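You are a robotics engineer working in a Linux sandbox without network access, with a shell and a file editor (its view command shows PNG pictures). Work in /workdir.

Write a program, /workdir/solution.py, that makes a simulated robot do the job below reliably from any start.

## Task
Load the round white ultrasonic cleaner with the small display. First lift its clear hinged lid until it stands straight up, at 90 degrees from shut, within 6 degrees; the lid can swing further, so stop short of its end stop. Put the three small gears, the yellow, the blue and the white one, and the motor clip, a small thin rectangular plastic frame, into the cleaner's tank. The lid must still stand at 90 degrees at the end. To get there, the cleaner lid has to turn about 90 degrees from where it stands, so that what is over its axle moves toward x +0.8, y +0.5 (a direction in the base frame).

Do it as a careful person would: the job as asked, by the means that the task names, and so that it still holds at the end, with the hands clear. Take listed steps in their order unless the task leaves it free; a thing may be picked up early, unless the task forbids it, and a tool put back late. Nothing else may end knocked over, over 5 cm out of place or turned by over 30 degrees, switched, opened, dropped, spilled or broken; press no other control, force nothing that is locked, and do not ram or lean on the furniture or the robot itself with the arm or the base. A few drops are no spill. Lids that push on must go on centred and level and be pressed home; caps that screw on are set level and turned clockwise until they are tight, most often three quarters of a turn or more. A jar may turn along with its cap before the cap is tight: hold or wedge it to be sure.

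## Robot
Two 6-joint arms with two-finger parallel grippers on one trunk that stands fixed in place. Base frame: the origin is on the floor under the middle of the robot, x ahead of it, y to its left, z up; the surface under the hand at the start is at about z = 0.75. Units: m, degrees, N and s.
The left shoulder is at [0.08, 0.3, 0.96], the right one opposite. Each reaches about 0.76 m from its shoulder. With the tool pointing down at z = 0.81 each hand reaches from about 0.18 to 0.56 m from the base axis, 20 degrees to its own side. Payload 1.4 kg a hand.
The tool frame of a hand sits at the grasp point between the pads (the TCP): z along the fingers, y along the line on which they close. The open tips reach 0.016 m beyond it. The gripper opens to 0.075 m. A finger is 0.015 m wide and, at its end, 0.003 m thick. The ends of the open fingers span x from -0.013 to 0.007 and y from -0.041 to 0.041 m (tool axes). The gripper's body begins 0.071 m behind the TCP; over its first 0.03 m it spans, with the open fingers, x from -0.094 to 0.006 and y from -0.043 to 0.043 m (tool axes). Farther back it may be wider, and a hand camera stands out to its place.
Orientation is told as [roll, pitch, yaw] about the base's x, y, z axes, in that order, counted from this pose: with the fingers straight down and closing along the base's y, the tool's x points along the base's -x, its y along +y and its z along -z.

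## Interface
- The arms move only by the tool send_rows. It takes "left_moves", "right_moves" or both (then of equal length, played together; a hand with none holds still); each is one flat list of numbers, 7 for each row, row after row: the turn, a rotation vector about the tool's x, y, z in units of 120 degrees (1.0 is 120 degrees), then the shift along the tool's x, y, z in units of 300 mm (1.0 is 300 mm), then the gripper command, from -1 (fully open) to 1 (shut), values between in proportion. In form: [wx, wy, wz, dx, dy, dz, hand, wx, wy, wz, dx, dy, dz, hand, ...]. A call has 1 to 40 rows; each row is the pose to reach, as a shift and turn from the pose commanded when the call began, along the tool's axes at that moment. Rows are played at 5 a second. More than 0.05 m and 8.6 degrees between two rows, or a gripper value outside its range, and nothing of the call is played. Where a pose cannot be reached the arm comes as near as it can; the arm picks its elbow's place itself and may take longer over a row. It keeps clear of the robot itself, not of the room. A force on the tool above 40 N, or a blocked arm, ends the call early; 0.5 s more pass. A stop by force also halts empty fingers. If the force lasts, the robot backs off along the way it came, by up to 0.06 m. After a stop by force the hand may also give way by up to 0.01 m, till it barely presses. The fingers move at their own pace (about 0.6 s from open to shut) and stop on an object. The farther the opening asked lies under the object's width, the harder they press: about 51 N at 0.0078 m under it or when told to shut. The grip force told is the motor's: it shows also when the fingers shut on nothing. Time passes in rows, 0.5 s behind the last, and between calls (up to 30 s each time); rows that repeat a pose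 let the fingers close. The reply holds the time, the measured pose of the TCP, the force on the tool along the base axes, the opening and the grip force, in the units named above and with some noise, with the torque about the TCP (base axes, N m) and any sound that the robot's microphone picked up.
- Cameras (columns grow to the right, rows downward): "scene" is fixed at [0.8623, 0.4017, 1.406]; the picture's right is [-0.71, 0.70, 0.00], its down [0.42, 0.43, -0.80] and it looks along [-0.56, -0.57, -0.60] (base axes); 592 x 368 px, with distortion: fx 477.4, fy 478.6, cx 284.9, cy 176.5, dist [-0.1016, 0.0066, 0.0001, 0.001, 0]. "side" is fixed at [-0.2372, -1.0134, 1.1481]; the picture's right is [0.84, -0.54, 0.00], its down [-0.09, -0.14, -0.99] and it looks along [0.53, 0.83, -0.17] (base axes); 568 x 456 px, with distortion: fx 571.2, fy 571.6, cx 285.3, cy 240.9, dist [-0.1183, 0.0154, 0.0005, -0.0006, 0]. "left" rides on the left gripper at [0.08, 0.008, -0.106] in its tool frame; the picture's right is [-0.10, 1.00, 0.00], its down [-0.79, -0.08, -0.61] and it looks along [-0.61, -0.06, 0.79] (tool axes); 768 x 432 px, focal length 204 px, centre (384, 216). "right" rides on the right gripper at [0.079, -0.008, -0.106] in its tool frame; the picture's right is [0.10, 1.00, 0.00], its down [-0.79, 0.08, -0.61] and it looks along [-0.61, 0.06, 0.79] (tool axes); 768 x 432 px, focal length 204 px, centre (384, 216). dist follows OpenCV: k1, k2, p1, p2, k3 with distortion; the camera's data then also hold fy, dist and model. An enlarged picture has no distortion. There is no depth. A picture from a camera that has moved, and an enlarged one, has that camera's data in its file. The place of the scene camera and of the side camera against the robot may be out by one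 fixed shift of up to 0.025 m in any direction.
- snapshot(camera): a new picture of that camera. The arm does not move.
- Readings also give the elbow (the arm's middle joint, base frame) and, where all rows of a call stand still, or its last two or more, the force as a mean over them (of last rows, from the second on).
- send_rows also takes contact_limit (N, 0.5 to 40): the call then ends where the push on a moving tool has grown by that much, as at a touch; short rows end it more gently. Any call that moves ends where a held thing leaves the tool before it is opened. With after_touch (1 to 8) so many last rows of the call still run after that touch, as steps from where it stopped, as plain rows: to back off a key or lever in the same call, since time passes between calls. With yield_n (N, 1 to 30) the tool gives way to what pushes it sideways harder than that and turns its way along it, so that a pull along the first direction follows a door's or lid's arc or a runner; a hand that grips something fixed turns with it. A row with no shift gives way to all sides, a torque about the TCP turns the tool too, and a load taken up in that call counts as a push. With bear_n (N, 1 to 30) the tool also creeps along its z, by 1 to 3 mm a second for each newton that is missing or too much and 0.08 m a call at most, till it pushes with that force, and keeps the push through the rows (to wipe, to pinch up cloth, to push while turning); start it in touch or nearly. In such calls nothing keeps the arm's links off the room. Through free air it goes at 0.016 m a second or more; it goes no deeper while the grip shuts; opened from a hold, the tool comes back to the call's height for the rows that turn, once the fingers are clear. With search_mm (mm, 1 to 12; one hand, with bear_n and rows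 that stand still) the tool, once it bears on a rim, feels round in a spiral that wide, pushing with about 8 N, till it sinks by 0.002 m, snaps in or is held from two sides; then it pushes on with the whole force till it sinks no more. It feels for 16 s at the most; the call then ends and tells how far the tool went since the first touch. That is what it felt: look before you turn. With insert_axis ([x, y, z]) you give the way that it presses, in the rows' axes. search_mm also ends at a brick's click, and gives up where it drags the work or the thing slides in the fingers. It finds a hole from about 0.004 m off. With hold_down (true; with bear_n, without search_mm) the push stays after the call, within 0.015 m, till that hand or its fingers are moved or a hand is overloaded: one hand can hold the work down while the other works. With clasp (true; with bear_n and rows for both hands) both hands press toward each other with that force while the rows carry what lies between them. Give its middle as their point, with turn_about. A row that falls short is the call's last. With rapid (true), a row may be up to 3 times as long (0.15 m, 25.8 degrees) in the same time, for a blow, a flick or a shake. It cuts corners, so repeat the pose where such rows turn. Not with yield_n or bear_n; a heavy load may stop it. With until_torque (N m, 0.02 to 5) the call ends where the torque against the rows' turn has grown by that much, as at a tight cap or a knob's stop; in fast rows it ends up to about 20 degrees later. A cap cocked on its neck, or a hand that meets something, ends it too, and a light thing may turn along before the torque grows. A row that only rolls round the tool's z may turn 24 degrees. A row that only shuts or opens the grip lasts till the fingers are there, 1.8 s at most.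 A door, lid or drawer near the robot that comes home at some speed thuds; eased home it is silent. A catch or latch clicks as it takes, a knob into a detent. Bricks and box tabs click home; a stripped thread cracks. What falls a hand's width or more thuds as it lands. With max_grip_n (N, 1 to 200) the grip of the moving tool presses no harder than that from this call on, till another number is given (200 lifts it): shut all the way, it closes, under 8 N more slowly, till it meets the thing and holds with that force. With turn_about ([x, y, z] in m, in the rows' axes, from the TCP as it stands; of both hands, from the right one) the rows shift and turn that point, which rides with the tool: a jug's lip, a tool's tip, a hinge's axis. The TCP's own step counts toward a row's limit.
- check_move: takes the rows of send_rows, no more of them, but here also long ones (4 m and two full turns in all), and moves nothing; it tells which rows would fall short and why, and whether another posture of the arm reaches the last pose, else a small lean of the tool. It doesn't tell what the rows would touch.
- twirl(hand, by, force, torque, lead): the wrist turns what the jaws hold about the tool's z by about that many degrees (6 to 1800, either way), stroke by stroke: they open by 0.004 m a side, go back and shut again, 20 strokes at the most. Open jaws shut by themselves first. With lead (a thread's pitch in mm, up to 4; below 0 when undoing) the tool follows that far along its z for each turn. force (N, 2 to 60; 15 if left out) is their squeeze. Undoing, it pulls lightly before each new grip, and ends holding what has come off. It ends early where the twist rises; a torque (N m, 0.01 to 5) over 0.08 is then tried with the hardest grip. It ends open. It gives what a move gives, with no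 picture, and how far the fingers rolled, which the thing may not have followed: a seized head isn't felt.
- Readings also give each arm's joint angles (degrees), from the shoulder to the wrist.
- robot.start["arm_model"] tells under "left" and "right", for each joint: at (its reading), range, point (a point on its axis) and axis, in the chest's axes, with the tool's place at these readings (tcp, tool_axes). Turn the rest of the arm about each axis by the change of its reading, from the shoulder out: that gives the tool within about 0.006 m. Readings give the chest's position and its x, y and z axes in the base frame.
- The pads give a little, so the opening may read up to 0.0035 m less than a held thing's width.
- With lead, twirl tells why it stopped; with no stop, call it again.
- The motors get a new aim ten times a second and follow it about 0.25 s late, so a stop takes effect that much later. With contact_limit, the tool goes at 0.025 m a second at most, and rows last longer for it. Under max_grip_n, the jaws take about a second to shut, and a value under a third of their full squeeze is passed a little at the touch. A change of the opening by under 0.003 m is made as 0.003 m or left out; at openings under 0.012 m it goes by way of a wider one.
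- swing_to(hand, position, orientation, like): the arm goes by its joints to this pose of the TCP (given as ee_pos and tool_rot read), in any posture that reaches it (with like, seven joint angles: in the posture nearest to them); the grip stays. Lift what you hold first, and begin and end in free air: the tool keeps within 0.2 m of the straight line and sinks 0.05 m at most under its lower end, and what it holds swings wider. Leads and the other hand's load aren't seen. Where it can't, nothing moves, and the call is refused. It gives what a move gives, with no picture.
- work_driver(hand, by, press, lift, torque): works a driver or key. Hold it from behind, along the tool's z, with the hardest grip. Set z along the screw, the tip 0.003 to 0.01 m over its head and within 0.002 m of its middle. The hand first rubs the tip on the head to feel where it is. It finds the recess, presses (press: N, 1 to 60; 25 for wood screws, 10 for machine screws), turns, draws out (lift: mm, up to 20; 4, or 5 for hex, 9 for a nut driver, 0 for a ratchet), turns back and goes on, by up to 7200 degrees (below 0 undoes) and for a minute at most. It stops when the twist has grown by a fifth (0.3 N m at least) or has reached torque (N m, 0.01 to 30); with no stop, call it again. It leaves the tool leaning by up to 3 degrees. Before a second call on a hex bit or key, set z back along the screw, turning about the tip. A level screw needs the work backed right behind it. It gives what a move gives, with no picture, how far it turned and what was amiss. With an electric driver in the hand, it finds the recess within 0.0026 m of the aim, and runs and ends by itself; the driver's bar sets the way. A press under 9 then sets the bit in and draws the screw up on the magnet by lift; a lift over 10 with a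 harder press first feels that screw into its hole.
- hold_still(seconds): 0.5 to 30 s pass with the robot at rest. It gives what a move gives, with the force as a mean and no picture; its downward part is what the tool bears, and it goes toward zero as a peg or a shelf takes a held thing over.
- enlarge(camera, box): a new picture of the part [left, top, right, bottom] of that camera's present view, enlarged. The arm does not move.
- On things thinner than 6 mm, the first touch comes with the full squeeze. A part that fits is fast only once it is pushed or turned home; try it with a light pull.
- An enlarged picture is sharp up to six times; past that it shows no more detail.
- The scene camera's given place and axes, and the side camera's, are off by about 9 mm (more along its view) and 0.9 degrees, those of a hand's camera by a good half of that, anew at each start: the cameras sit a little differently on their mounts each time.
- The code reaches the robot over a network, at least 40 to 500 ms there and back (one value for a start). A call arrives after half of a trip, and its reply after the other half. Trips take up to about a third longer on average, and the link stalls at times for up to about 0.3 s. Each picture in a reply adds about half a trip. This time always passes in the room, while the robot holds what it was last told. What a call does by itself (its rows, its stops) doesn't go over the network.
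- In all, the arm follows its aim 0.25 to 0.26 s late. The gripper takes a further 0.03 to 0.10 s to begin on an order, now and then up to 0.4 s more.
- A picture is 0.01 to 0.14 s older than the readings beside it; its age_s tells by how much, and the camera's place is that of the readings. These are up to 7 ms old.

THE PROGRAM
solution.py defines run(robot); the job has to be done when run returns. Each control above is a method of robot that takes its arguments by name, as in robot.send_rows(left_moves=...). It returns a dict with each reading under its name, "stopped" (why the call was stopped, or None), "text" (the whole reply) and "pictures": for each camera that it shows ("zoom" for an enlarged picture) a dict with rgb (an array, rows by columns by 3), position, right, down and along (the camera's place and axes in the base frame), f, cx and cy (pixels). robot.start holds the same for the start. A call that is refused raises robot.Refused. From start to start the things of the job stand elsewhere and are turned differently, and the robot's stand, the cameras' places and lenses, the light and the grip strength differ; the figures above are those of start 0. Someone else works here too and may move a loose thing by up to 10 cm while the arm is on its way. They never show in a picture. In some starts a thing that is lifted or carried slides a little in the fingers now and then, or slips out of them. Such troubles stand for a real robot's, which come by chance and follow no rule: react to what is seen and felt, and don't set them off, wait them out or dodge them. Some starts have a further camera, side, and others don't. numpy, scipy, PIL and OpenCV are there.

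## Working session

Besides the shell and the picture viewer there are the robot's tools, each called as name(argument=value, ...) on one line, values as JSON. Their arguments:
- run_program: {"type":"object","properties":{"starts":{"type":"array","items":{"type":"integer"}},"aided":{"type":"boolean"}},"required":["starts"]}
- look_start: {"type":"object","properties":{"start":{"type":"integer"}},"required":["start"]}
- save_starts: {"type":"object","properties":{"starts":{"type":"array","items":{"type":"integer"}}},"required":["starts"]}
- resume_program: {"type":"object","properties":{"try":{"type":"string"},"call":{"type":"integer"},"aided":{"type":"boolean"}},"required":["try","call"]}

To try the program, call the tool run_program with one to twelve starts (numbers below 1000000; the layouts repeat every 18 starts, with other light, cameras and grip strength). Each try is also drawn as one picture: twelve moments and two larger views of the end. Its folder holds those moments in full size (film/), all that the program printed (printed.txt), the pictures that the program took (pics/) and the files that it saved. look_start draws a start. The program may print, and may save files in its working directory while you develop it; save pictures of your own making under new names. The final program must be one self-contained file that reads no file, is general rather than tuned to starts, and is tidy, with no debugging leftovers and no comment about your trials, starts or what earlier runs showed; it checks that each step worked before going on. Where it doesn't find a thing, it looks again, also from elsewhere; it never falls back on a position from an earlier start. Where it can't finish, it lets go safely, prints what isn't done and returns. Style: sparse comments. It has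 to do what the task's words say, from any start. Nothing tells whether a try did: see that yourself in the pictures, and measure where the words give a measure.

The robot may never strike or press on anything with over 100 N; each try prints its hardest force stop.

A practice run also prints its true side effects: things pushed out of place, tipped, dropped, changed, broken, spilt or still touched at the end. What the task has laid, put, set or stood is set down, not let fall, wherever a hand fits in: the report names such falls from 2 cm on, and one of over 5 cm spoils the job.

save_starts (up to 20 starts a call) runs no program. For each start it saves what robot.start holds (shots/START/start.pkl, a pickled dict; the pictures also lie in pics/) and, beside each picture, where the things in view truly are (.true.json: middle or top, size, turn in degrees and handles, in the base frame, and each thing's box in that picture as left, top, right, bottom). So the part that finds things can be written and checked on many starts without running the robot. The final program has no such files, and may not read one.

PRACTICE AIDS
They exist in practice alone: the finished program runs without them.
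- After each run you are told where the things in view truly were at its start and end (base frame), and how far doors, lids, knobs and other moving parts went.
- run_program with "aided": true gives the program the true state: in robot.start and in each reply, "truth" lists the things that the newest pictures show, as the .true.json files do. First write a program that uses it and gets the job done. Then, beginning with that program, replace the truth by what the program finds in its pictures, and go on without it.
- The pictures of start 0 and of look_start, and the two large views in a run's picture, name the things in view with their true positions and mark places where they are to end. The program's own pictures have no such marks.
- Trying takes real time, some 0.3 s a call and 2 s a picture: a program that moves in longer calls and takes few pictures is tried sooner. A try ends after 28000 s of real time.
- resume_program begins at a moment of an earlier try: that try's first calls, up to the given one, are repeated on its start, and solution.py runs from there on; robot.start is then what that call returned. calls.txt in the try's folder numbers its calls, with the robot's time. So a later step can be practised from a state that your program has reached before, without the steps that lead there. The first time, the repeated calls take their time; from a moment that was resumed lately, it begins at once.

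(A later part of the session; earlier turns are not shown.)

View /workdir/v/a.png

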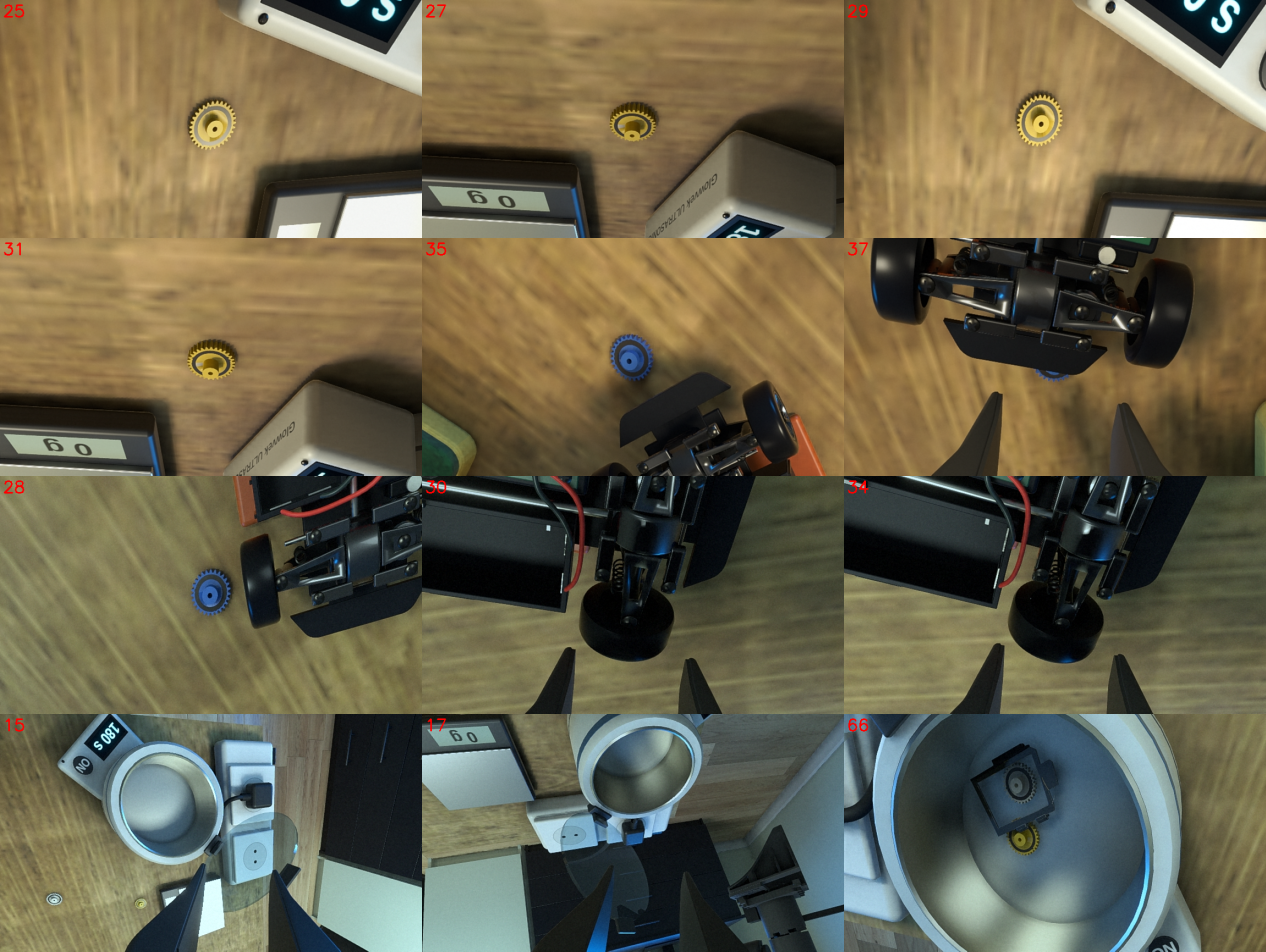

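```bash
cd /workdir && wc -l src/*.py && cat src/a_geom.py src/b_calib.py
```

```text
  127 src/a_geom.py
  282 src/b_calib.py
   45 src/c_hand.py
  160 src/d_arm.py
  171 src/e_cleaner.py
  120 src/f_parts.py
  138 src/g_room.py
  147 src/h_plans.py
  320 src/i_job.py
 1510 total
"""Open the ultrasonic cleaner's lid to 90 degrees and set three gears and the motor clip into its tank."""
from functools import cached_property

import cv2
import numpy as np
from scipy import ndimage
from scipy.spatial import cKDTree
from scipy.spatial.transform import Rotation

TABLE = 0.75
UP = np.array([0.0, 0.0, 1.0])
DOWNWARD = np.diag([-1.0, 1.0, -1.0])
JOINTS = [0, 1, 3, 4, 5, 6]
RANDOM = np.random.default_rng(0)


class Trouble(Exception):
    """A step that could not be done."""


def unit(v):
    return v / np.linalg.norm(v, axis=-1, keepdims=True)


def turn(vector):
    return Rotation.from_rotvec(vector).as_matrix()


def turn_of(matrix):
    return Rotation.from_matrix(matrix).as_rotvec()


def squared_up(matrix):
    u, _, v = np.linalg.svd(matrix)
    return u @ v


def heading(v):
    return np.degrees(np.arctan2(v[1], v[0]))


def along(degrees):
    a = np.radians(degrees)
    return np.stack([np.cos(a), np.sin(a), 0 * a], -1)


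def attitude(yaw, tilt):
    """Tool axes with level jaws, the fingers leaning out by tilt toward the heading yaw."""
    yaw, tilt = np.broadcast_arrays(yaw, tilt)
    angles = np.stack([0 * yaw, -tilt, yaw], -1)
    return Rotation.from_euler("xyz", angles, degrees=True).as_matrix() @ DOWNWARD


def skew(v):
    return np.cross(np.eye(3), np.asarray(v)[..., None, :])


class Chain:
    """Kinematics of one arm; joint angles may come in batches."""

    def __init__(self, model, chest, axes):
        self.home = np.radians(model["at"])[JOINTS]
        self.low, self.high = np.radians(model["range"])[JOINTS].T
        self.points = chest + np.array(model["point"])[JOINTS] @ axes
        self.axes = unit(np.array(model["axis"])[JOINTS] @ axes)
        self.tcp = chest + np.array(model["tcp"]) @ axes
        self.tool = squared_up((np.array(model["tool_axes"]) @ axes).T)
        upper, fore = self.points[2] - self.points[1], self.points[3] - self.points[2]
        straight = self.home[2] - np.arccos(unit(upper) @ unit(fore))
        self.low, self.high = self.low + np.radians(2.5), self.high - np.radians(2.5)
        self.low[2] = straight + np.radians(6)
        self.skews = skew(self.axes)

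    def frames(self, q):
        """TCP, tool axes, and each joint's place and axis."""
        d = np.asarray(q) - self.home
        rot, shift = np.eye(3), np.zeros(d.shape[:-1] + (3,))
        points, axes = [], []
        for j, k in enumerate(self.skews):
            points.append(rot @ self.points[j] + shift)
            axes.append(rot @ self.axes[j] + 0 * shift)
            a = d[..., j, None, None]
            rot = rot @ (np.eye(3) + np.sin(a) * k + (1 - np.cos(a)) * (k @ k))
            shift = points[-1] - rot @ self.points[j]
        return rot @ self.tcp + shift, rot @ self.tool, np.stack(points, -2), np.stack(axes, -2)

    @staticmethod
    def jacobian(p, points, axes):
        return np.concatenate([np.cross(axes, p[..., None, :] - points), axes], -1).swapaxes(-1, -2)

    def solve(self, p, rot, q=None, frames=None, rounds=30):
        """Joint angles for poses, and whether they reach them."""
        p, rot = np.asarray(p, float), np.asarray(rot)
        shape = np.broadcast_shapes(p.shape[:-1], rot.shape[:-2])
        p = np.broadcast_to(p, shape + (3,)).reshape(-1, 3)
        rot = np.broadcast_to(rot, shape + (3, 3)).reshape(-1, 3, 3)
        q = np.broadcast_to(self.home if q is None else q, shape + (6,)).reshape(-1, 6).copy()
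        scale = np.array([1, 1, 1, 0.15, 0.15, 0.15])
        for _ in range(rounds):
            at, axes_now, points, axes = (frames or self.frames)(q)
            miss = np.hstack([p - at, turn_of(rot @ axes_now.swapaxes(1, 2))]) * scale
            reached = np.abs(miss).max(1) < 1e-4
            if reached.all():
                break
            jac = self.jacobian(at, points, axes) * scale[:, None]
            jt = jac.swapaxes(1, 2)
            step = np.linalg.solve(jt @ jac + 2e-5 * np.eye(6), jt @ miss[..., None])[..., 0]
            step /= np.maximum(1, np.abs(step).max(1, keepdims=True) / 0.4)
            q = np.clip(q + step, self.low, self.high)
        return q.reshape(shape + (6,)), reached.reshape(shape)


def plane_grid(centre, half, step, z):
    n = int(round(half / step))
    offsets = np.arange(-n, n + 1) * step
    x, y = np.meshgrid(centre[0] + offsets, centre[1] + offsets, indexing="ij")
    return np.stack([x, y, np.full_like(x, z)], -1)


def climb(score, start, spread, rounds=12, count=100):
    """The values near start with the best score; score takes a batch of them."""
    best, spread = np.array(start, float), np.array(spread, float)
    for _ in range(rounds):
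        tried = best + spread * RANDOM.normal(size=(count, len(best)))
        tried = tried[np.argsort(-score(tried))[:count // 10]]
        best, spread = tried.mean(0), 0.55 * spread + 0.45 * tried.std(0)
    return best, score(best[None])[0]


# Errors of one arm: its joints' offsets, sag and play, the camera's mount and the place of its base.
OFFSET, SAG, PLAY, MOUNT, BASE = slice(0, 6), slice(6, 10), 10, slice(11, 17), slice(17, 23)
ERROR_MEAN = np.r_[[0] * 6, -0.02, -0.012, -0.07, -0.07, -0.002, [0] * 12]
ERROR_SIZE = np.r_[[0.04] * 6, 0.006, 0.008, 0.015, 0.04, 0.0005, [0.005] * 3, [0.01] * 3, [0.006] * 3, [0.01] * 3]
VIEW_SLACK = np.array([0.0005] * 3 + [0.0018] * 3)


class Model:
    """Where one hand and its camera truly are, given the joint readings."""

    def __init__(self, chain):
        self.chain = chain
        self.errors = ERROR_MEAN.copy()
        self.last_way = np.zeros(6)
        self.tips_seen = []

    def loads(self, q, last_way=None):
        """The levers of the hand's weight about the joints that sag, and the side of its play that each joint is on."""
        p, rot, points, axes = self.chain.frames(q)
        levers = np.cross(axes, (p + rot @ [-0.03, 0, -0.09])[..., None, :] - points)[..., 2]
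        return levers[..., 1:5], np.clip((self.last_way if last_way is None else last_way) + levers / 0.004, -1, 1)

    def frames(self, q, last_way=None):
        e = self.errors
        levers, sides = self.loads(q, last_way)
        bent = q + e[OFFSET] + e[PLAY] * sides
        bent[..., 1:5] += e[SAG] * levers
        p, rot, points, axes = self.chain.frames(bent)
        lean, foot = turn(e[BASE][3:]), self.chain.points[0]
        shift = foot + e[BASE][:3] - lean @ foot
        return p @ lean.T + shift, lean @ rot, points @ lean.T + shift, axes @ lean.T

    def solve(self, p, rot, q=None):
        return self.chain.solve(p, rot, q, self.frames)

    def mount(self, errors=None):
        e = (self.errors if errors is None else errors)[MOUNT]
        return self.camera_place + e[:3], turn(e[3:]) @ self.camera_axes

    def camera(self, q, last_way=None):
        """The camera's place and axes, and how they change with the errors."""
        p, rot, points, axes = self.frames(q, last_way)
        place, mounted = self.mount()
        place = p + rot @ place
        jac = np.zeros((6, len(ERROR_SIZE)))
        jac[:, OFFSET] = self.chain.jacobian(place, points, axes)
        levers, sides = self.loads(q, last_way)
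        jac[:, SAG] = jac[:, 1:5] * levers
        jac[:, PLAY] = jac[:, OFFSET] @ sides
        jac[:, MOUNT] = np.kron(np.eye(2), rot)
        jac[:, BASE] = np.eye(6)
        jac[:3, BASE][:, 3:] = -skew(place - self.chain.points[0])
        return place, rot @ mounted, jac

    def tip_misses(self, errors):
        """How far the fingertips are seen from where the mount puts them, in standard errors."""
        place, axes = self.mount(errors)
        local = (np.array([tip for tip, _ in self.tips_seen]) - place) @ axes
        return (local[:, :2] / local[:, 2:] - [ray[:2] for _, ray in self.tips_seen]).ravel() / 0.0008


class View:
    """One standpoint of a hand's camera."""

    def __init__(self, model, q, opening):
        self.model, self.q, self.last_way, self.opening = model, q, model.last_way, opening
        self.slack = np.zeros(6)
        self.links = 0
        self.update()

    def update(self):
        place, axes, self.jac = self.model.camera(self.q, self.last_way)
        self.place, self.axes = place + self.slack[:3], turn(self.slack[3:]) @ axes

    def on_plane(self, rays, z=TABLE):
        d = rays @ self.axes.T
        return self.place + d * (z - self.place[2]) / np.minimum(d[..., 2:], -1e-3)


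def chroma(rgb):
    v = np.log(rgb.astype(np.float32) + 6)
    return np.stack([v[..., 0] - v[..., 1], v[..., 1] - v[..., 2]], -1)


class Picture:
    """A picture, seen from its view's best known camera pose."""

    def __init__(self, data, view):
        self.rgb, self.view = np.ascontiguousarray(data["rgb"]), view
        self.k = np.array([[data["f"], 0, data["cx"] - 0.5], [0, data["f"], data["cy"] - 0.5], [0, 0, 1]])

    def project(self, points):
        local = (points - self.view.place) @ self.view.axes
        return local[..., :2] / np.maximum(local[..., 2:], 1e-4) * self.k[0, 0] + self.k[:2, 2]

    def rays(self, uv):
        return np.concatenate([(uv - self.k[:2, 2]) / self.k[0, 0], np.ones(uv.shape[:-1] + (1,))], -1)

    def sample(self, image, points, outside=np.nan):
        """Values of an image of this picture at a two-dimensional array of points."""
        uv = np.clip(self.project(points), -9, 9999).astype(np.float32)
        return cv2.remap(image, uv[..., 0], uv[..., 1], cv2.INTER_LINEAR, borderValue=[outside] * 3)

    @cached_property
    def hidden(self):
        """Where the hand is in the way."""
        place, axes = self.view.model.mount()
        mask = np.zeros(self.rgb.shape[:2], np.uint8)
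        for part in hand_parts(self.view.opening):
            local = ((part[:, None] + 0.002 * np.vstack([np.eye(3), -np.eye(3)])).reshape(-1, 3) - place) @ axes
            uv = local[:, :2] / local[:, 2:] * self.k[0, 0] + self.k[:2, 2]
            cv2.fillConvexPoly(mask, cv2.convexHull(np.round(uv).astype(np.int32)), 1)
        return mask > 0

    @cached_property
    def shade(self):
        grey = cv2.GaussianBlur(self.rgb[..., :2].mean(2, dtype=np.float32), (0, 0), 0.7)
        return np.where(self.hidden, np.nan, np.log(grey + 10)).astype(np.float32)

    @cached_property
    def tint(self):
        """Red over green and green over blue, against the table's."""
        return chroma(cv2.GaussianBlur(self.rgb.astype(np.float32), (0, 0), 1.1)) - self.view.model.wood

    @cached_property
    def foreign(self):
        """From 0 on bare table to 1 on anything of another colour."""
        red, green = np.moveaxis(self.tint, -1, 0)
        off = np.maximum(np.abs(red - 0.35 * green) / 0.1, np.abs(green) / 0.2) + 2 * (self.shade < 3.5)
        return np.where(self.hidden, np.nan, np.clip(off - 0.5, 0, 1)).astype(np.float32)

    @cached_property
    def wood(self):
        return cv2.medianBlur((self.foreign < 0.5).astype(np.uint8), 3).astype(np.float32)


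def wood_colour(pictures):
    """The commonest warm tint in a camera's pictures: that of the table."""
    tints = np.vstack([chroma(cv2.resize(p.rgb, None, fx=0.2, fy=0.2, interpolation=cv2.INTER_AREA)).reshape(-1, 2)
                       for p in pictures])
    counts, red, green = np.histogram2d(*tints.T, bins=60, range=[[-0.15, 0.5], [0.2, 0.7]])
    i, j = np.unravel_index(ndimage.gaussian_filter(counts, 2).argmax(), counts.shape)
    return np.float32([red[i:i + 2].mean(), green[j:j + 2].mean()])


def find_fingertips(pictures):
    """Each open fingertip and its ray: the fingers are what stays dark while the view changes."""
    first = pictures[0]
    place, axes = first.view.model.mount()
    steady = np.sort([p.rgb[..., 0] for p in pictures], 0)[-2]
    seen = []
    for side in (-1, 1):
        tip = np.array([0.0055, side * (first.view.opening / 2 + 0.0015), 0.016])
        local = (tip - place) @ axes
        corner = np.round((first.k @ local)[:2] / local[2]).astype(int) - 45
        patch = steady[corner[1]:corner[1] + 100, corner[0]:corner[0] + 90]
        patch = cv2.resize(patch, None, fx=4, fy=4, interpolation=cv2.INTER_LINEAR)
        level = cv2.threshold(patch, 0, 1, cv2.THRESH_OTSU)[0]
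        labels, _ = ndimage.label(patch < level)
        finger = labels == np.bincount(labels[-1], minlength=2)[1:].argmax() + 1
        rows, columns = np.nonzero(finger)
        if len(rows) and rows.min() > 0:
            apex = np.array([columns[rows < rows.min() + 6].mean(), rows.min()])
            seen.append((tip, first.rays(corner + (apex + 0.5) / 4 - 0.5)))
    return seen


class Calibration:
    """Finds the arms' errors from the table's grain, matched between views of the hands' cameras."""

    def __init__(self, models):
        self.models, self.views, self.links = models, [], []
        self.sift = cv2.SIFT_create(2500, contrastThreshold=0.01, edgeThreshold=15)

    def find_features(self, picture):
        view, step = picture.view, 0.0007
        height = view.place[2] - TABLE
        ahead = view.axes[:, 2] * [1, 1, 0]
        grid = plane_grid(view.place + 0.6 * height * ahead, min(0.28, 0.06 + 1.1 * height), step, TABLE)
        usable = picture.sample(picture.wood, grid) > 0.9
        distance = np.linalg.norm(grid - view.place, axis=-1)
        depth = (grid - view.place) @ view.axes[:, 2]
        usable &= (depth * distance / (height * picture.k[0, 0]) < 0.0025) & (distance < 2.3 * height)
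        grey = np.log(picture.sample(picture.rgb.sum(2, dtype=np.float32), grid, 0) + 15)
        weight = usable.astype(np.float32)
        grey -= cv2.GaussianBlur(grey * weight, (0, 0), 8) / (cv2.GaussianBlur(weight, (0, 0), 8) + 1e-6)
        grey = np.clip(128 + 500 * grey * weight, 0, 255).astype(np.uint8)
        found = self.sift.detect(grey, cv2.erode(usable.astype(np.uint8), np.ones((9, 9))))
        upright = [cv2.KeyPoint(*k.pt, k.size, 0, k.response, k.octave) for k in {k.pt: k for k in found}.values()]
        view.rays, view.looks, view.focal = np.zeros((0, 3)), None, picture.k[0, 0]
        if len(upright) > 20:
            upright, view.looks = self.sift.compute(grey, upright)
            spots = grid[0, 0] + np.array([[k.pt[1], k.pt[0], 0] for k in upright]) * step
            view.rays = picture.rays(picture.project(spots))

    def match(self, a, b, reach):
        pa, pb = a.on_plane(a.rays)[:, :2], b.on_plane(b.rays)[:, :2]
        unlike = (a.looks ** 2).sum(1)[:, None] + (b.looks ** 2).sum(1) - 2 * a.looks @ b.looks.T
        apart = np.hypot(pa[:, :1] - pb[:, 0], pa[:, 1:] - pb[:, 1])
        unlike[apart > max(reach, 0.02)] = 1e9
        best, rows = unlike.argmin(1), np.arange(len(pa))
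        first = unlike[rows, best].copy()
        unlike[rows, best] = 1e9
        i = np.flatnonzero((first < 0.6 * unlike.min(1)) & (first < 1.2e5) & (apart[rows, best] < reach))
        if len(i) < 15:
            return
        _, agree = cv2.findHomography(pa[i], pb[best[i]], cv2.RANSAC, 0.001)
        i = i[agree.ravel() > 0] if agree is not None else []
        if len(i) >= 15:
            i = np.random.default_rng(0).permutation(i)[:70]
            self.links.append((a, b, a.rays[i], b.rays[best[i]]))

    def add(self, picture):
        view = picture.view
        self.find_features(picture)
        if view.looks is None:
            return
        tree = cKDTree(view.on_plane(view.rays))
        shared = [np.isfinite(tree.query(v.on_plane(v.rays), distance_upper_bound=0.01)[0]).sum() for v in self.views]
        settled = sum(v.model is view.model and v.links > 0 for v in self.views) >= 5
        for n in np.argsort(shared)[::-1][:7]:
            if shared[n] > 30:
                self.match(view, self.views[n], 0.012 if settled else 0.045)
        self.views.append(view)
        self.adjust()
        sound = [link for link in self.links if np.median(np.abs(self.transfer(*link)[0])) < 1]
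        if len(sound) < len(self.links):
            self.links = sound
            self.adjust()
        for v in self.views:
            v.links = sum(v in link[:2] for link in self.links)

    @staticmethod
    def transfer(a, b, rays_a, rays_b):
        """Pixel misses in view b of table points of view a, and their change with both poses."""
        spots = a.on_plane(rays_a)
        da, db = spots - a.place, spots - b.place
        local = db @ b.axes
        flat = local[:, :2] / local[:, 2:]
        lens = np.concatenate([np.broadcast_to(np.eye(2), (len(flat), 2, 2)), -flat[..., None]], 2)
        lens = b.focal * lens / local[:, 2, None, None] @ b.axes.T
        slide = lens @ (np.eye(3) - (da / da[:, 2:])[..., None] * UP)
        jac = np.concatenate([slide, -slide @ skew(da), -lens, lens @ skew(db)], 2)
        return b.focal * (flat - rays_b[:, :2]), jac

    def adjust(self):
        n = len(ERROR_SIZE)
        sizes = np.r_[np.tile(ERROR_SIZE, len(self.models)), np.tile(VIEW_SLACK, len(self.views))]
        means = np.r_[np.tile(ERROR_MEAN, len(self.models)), np.zeros(6 * len(self.views))]
        first = n * len(self.models)
        slot = {v: slice(6 * i, 6 * i + 6) for i, v in enumerate(self.views)}
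        for soft in (8, 3, 1, 0.6, 0.5, 0.5):
            poses = np.zeros((6 * len(self.views), len(sizes)))
            poses[:, first:] = np.eye(len(poses))
            for v in self.views:
                poses[slot[v], n * self.models.index(v.model):][:, :n] = v.jac
            normal, pull = np.zeros((len(poses), len(poses))), np.zeros(len(poses))
            for a, b, rays_a, rays_b in self.links:
                miss, jac = self.transfer(a, b, rays_a, rays_b)
                weight = np.repeat(1.5 / (1 + (miss ** 2).sum(1) / soft ** 2) ** 2, 2)
                index, jac = np.r_[slot[a], slot[b]], jac.reshape(-1, 12)
                normal[np.ix_(index, index)] += jac.T * weight @ jac
                pull[index] += jac.T @ (weight * miss.ravel())
            values = np.concatenate([m.errors for m in self.models] + [v.slack for v in self.views])
            trust = sizes ** -2.0
            trust[first:] /= np.repeat(1 + (values[first:] ** 2 * trust[first:]).reshape(-1, 6).sum(1) / 12, 6)
            normal = poses.T @ normal @ poses + np.diag(trust)
            pull = poses.T @ pull + (values - means) * trust
            for i, m in enumerate(self.models):
                if m.tips_seen:
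                    miss = m.tip_misses(m.errors)
                    jac = np.array([m.tip_misses(m.errors + d) - miss for d in 1e-6 * np.eye(n)]) / 1e-6
                    normal[n * i:n * i + n, n * i:n * i + n] += jac @ jac.T
                    pull[n * i:n * i + n] += jac @ miss
            values -= np.linalg.solve(normal, pull)
            for i, m in enumerate(self.models):
                m.errors = values[n * i:n * i + n].copy()
            for v in self.views:
                v.slack = values[first:][slot[v]].copy()
                v.update()
```

```bash
cd /workdir && cat src/c_hand.py src/d_arm.py
```

```text
# A finger's outline in the tool's x and z, with its thickness there.
FINGER = np.array([[0.007, 0.016, 0.003], [-0.005, 0.016, 0.003], [0.007, -0.012, 0.008], [-0.033, -0.012, 0.008],
                   [0.007, -0.033, 0.017], [-0.055, -0.033, 0.017], [0.007, -0.05, 0.025], [-0.097, -0.05, 0.025],
                   [0.007, -0.068, 0.025], [-0.097, -0.068, 0.025]])


def box(low, high):
    return np.array(np.meshgrid(*zip(low, high))).reshape(3, -1).T


def hand_parts(opening):
    """Corners of the hand's convex pieces in the tool frame."""
    parts = []
    for side in (-1, 1):
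        for k in range(0, len(FINGER) - 2, 2):
            x, z, thick = FINGER[k:k + 4].T
            parts.append(np.vstack([np.c_[x, side * (opening / 2 + t), z] for t in (0 * thick, thick)]))
    return parts + [box((-0.097, -0.043, -0.09), (0.007, 0.043, -0.062)), box((-0.073, -0.029, -0.15), (-0.015, 0.029, -0.09))]


def hand_points(opening):
    """Points on the fingers, the gripper's body and the camera in the tool frame, for one or many openings."""
    levels = [0.016, 0.013, 0.009, 0.004, -0.003, -0.012, -0.022, -0.033, -0.042, -0.05, -0.068]
    back, front = (np.stack([np.interp(levels, edge[:, 1], column) for column in edge.T], 1)
                   for edge in (FINGER[-2::-2], FINGER[::-2]))
    x, z, thick = np.vstack([back, (back + front) / 2, front]).T
    fingers = np.vstack([np.c_[x, side * t, z] for side in (-1, 1) for t in (0 * thick, thick)])
    body = np.array(np.meshgrid(np.linspace(-0.097, 0.007, 5), np.linspace(-0.043, 0.043, 4), [-0.09, -0.062]))
    stalk = np.linspace([0, 0, -0.1], [0.07, 0, -0.118], 5)
    shut = np.vstack([fingers, body.reshape(3, -1).T, stalk, box((0.074, -0.02, -0.136), (0.104, 0.02, -0.106))])
    travel = np.zeros_like(shut)
    travel[:len(fingers), 1] = np.repeat([-0.5, 0.5], len(fingers) // 2)
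    return shut + np.multiply.outer(opening, travel)


def pinch_offset(rot):
    """From the TCP to the spot that the pads close over when the fingertips stand on the table."""
    corners = np.array([[0.007, 0, 0.004], [0.007, 0, 0.013], [0.005, 0, 0.016], [-0.004, 0, 0.016], [-0.012, 0, 0.008]])
    tip = np.vstack([np.linspace(a, b, int(np.linalg.norm(b - a) / 0.0004)) for a, b in zip(corners, corners[1:])])
    tip = tip @ rot.swapaxes(-1, -2)
    lowest = tip[..., 2:].min(-2)
    near = tip[..., 2:] < lowest[..., None, :] + 0.003
    return np.concatenate([(tip[..., :2] * near).sum(-2) / near.sum(-2), lowest], -1)


OPEN, EMPTY, NOTHING = 0.075, 0.002, np.zeros((0, 3))
JOINT_LAG = np.radians([0.18, 0.62, 0.45, 0.22, 0.35, 0.2])
WIDE = (128, 0, 640, 288)


def camera_pose(data):
    return np.array(data["position"], float), squared_up(np.c_[data["right"], data["down"], data["along"]])


class Arm:
    """One arm: its moves, made in joint space with the joints' friction allowed for, and its camera."""

    def __init__(self, robot, side):
        self.robot, self.side, start = robot, side, robot.start
        self.chain = Chain(start["arm_model"][side], np.array(start["chest position"]), np.array(start["chest axes"]))
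        self.model = Model(self.chain)
        place, axes = camera_pose(start["pictures"][side])
        self.model.camera_place = self.chain.tool.T @ (place - self.chain.tcp)
        self.model.camera_axes = self.chain.tool.T @ axes
        self.q, self.in_step = self.chain.home.copy(), True
        self.read(start)
        self.aim, self.asked, self.load = self.q.copy(), OPEN, NOTHING
        self.view = self.way_out = None

    def read(self, reply):
        self.reply = reply
        self.opening = reply[self.side + "_grip_width"]
        self.angles = np.radians(reply[self.side + "_joint angles"])[JOINTS]
        rot = Rotation.from_euler("xyz", reply[self.side + "_tool_rot"], degrees=True).as_matrix() @ DOWNWARD
        self.fuse(np.array(reply[self.side + "_ee_pos"]), rot, 1500)

    def fuse(self, p, rot, turn_weight):
        """Joint angles from their coarse readings and the finer reading of the pose."""
        q, weight = self.angles.copy(), np.r_[[1e4] * 3, [turn_weight] * 3, [1500] * 6]
        for _ in range(2):
            at, axes_now, points, axes = self.chain.frames(q)
            miss = np.r_[p - at, turn_of(rot @ axes_now.T), self.angles - q]
            jac = np.vstack([self.chain.jacobian(at, points, axes), np.eye(6)])
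            q += np.linalg.lstsq(jac * weight[:, None], miss * weight, rcond=None)[0]
        self.model.last_way = np.clip(self.model.last_way + (q - self.q) / 0.002, -1, 1)
        self.q = q

    def pose(self):
        return self.model.frames(self.q)[:2]

    def send(self, aims, opening=None, **options):
        """Play one row for each set of joint angles."""
        self.asked = self.asked if opening is None else opening
        grip = float(np.clip(1 - 2 * self.asked / OPEN, -1, 1))
        aims = np.clip(aims, self.chain.low - 0.03, self.chain.high + 0.03)
        aims = np.vstack([self.aim, aims])
        pieces = 1 + self.strides(aims, 0.046, 0.14).astype(int)
        aims = np.vstack([np.linspace(a, b, n + 1)[1:] for a, b, n in zip(aims, aims[1:], pieces)])
        for batch in np.split(aims, range(40, len(aims), 40)):
            p0, rot0, _, _ = self.chain.frames(self.aim)
            p, rot, _, _ = self.chain.frames(batch)
            rows = np.c_[np.degrees(turn_of(rot0.T @ rot)) / 120, (p - p0) @ rot0 / 0.3, np.full(len(p), grip)]
            self.read(self.robot.send_rows(**{self.side + "_moves": rows.ravel().tolist()}, **options))
            self.aim = batch[-1]
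            if self.reply["stopped"]:
                self.aim, self.in_step = self.q.copy(), False
                raise Trouble("the arm was stopped: " + self.reply["stopped"])
            if len(self.load) and self.opening < EMPTY:
                raise Trouble("the fingers have lost their hold")

    def strides(self, path, shift, swing):
        """The steps of a path in units of a shift or a swing of the tool, whichever gives more."""
        p, rot, _, _ = self.chain.frames(path)
        turned = np.linalg.norm(turn_of(rot[1:] @ rot[:-1].swapaxes(1, 2)), axis=1)
        return np.maximum(np.linalg.norm(np.diff(p, axis=0), axis=1) / shift, turned / swing)

    def regain_step(self):
        """After a stop the commanded pose is unknown: command the present one anew."""
        aim = self.q.copy()
        p, rot, _, _ = self.chain.frames(aim)
        angles = Rotation.from_matrix(rot @ DOWNWARD).as_euler("xyz", degrees=True)
        self.read(self.robot.swing_to(hand=self.side, position=p.tolist(), orientation=angles.tolist(),
                                      like=list(self.reply[self.side + "_joint angles"])))
        self.aim, self.in_step = aim, True

    def follow(self, path, speed=0.03, opening=None, **options):
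        """Go through the joint angles of path, easing in and out, at most speed metres a row."""
        path = np.vstack([self.q, path])
        fine = np.vstack([path[:1]] + [np.linspace(a, b, 13)[1:] for a, b in zip(path, path[1:])])
        cost = np.maximum(self.strides(fine, speed, min(0.115, 9 * speed)), np.abs(np.diff(fine, axis=0)).max(1) / 0.13)
        clock = np.r_[0, np.cumsum(cost + 1e-9)]
        count = int(np.ceil(clock[-1])) + 2
        pace = np.minimum(np.minimum(np.arange(1, count + 1), np.arange(count, 0, -1)) / 3, 1)
        while pace.sum() < clock[-1]:
            pace = np.insert(pace, len(pace) // 2, 1)
        ticks = np.cumsum(pace) / pace.sum() * clock[-1]
        wanted = np.stack([np.interp(ticks, clock, column) for column in fine.T], 1)
        lead, aims = np.clip((self.aim - self.q) / JOINT_LAG, -1, 1), []
        for before, now in zip(np.vstack([self.q, wanted]), wanted):
            lead = np.clip(lead + (now - before) / 0.002, -1, 1)
            aims.append(now + lead * JOINT_LAG)
        self.send(np.array(aims + aims[-1:]), opening, **options)

    def reach(self, p, rot):
        """Joint angles for poses in the arm's usual posture, and whether they reach them."""
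        seed = self.chain.home + np.zeros(np.shape(p)[:-1] + (1,))
        out = p - self.chain.points[0]
        seed[..., 0] = np.arctan2(out[..., 1], out[..., 0])
        return self.model.solve(p, rot, seed)

    def straight(self, p, rot, start=None):
        """Joint angles along the straight way to a pose."""
        start = self.q if start is None else start
        p0, rot0, _, _ = self.model.frames(start)
        swing = turn_of(rot @ rot0.T)
        n = int(max(np.linalg.norm(p - p0) / 0.01, np.linalg.norm(swing) / 0.08)) + 1
        share = np.arange(1, n + 1)[:, None] / n
        return self.model.solve(p0 + share * (p - p0), turn(share * swing) @ rot0, start)[0]

    def go(self, p, rot, speed, opening=None):
        self.follow(self.straight(p, rot), speed, opening)

    def close_in(self, p, rot, back, within, press=0.0):
        """Go straight to a pose; where friction leaves the tool off it, go back a little and aim beyond."""
        bias = np.zeros(3)
        for attempt in range(5):
            self.go(p + bias - press * UP, rot, 0.008)
            miss = p - self.pose()[0]
            miss[2] *= not press
            if np.linalg.norm(miss @ rot / within) < 1 + 0.15 * attempt:
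                return
            bias += 0.6 * np.clip(miss, -0.004, 0.004)
            self.go(p + bias + back, rot, 0.012)
        raise Trouble("the hand does not get to its place")

    def set_jaws(self, opening, rows=3, **options):
        self.send(np.tile(self.aim, (rows, 1)), opening, **options)

    def look(self, window):
        """A picture of a window of the camera's field, taken at rest."""
        for _ in range(3):
            data = self.robot.enlarge(camera=self.side, box=[float(v) for v in window])["pictures"]["zoom"]
            place, axes = camera_pose(data)
            rot, before = axes @ self.model.camera_axes.T, self.q
            self.fuse(place - rot @ self.model.camera_place, rot, 3000)
            if np.abs(self.q - before).max() < 0.002:
                break
        return Picture(data, View(self.model, self.q, self.opening))

    def look_at(self, point, radius):
        """An enlarged picture of a ball around a point, taken from the place of the last wide one."""
        local = (point - self.view.place) @ self.view.axes
        centre = np.array([384, 216]) + 204 * local[:2] / max(local[2], 0.02)
        half = np.clip(204 * radius * np.linalg.norm(local) / max(local[2], 0.02) ** 2, 36, 200) * np.array([16 / 9, 1])
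        centre = np.clip(centre, half, [768, 432] - half)
        picture = self.look((*(centre - half), *(centre + half)))
        picture.view.slack = self.view.slack
        picture.view.update()
        return picture

    def drift(self, p):
        """How far the hand, near the last view, truly is from where the model puts it."""
        return self.view.slack[:3] + np.cross(self.view.slack[3:], p - self.view.place)
```

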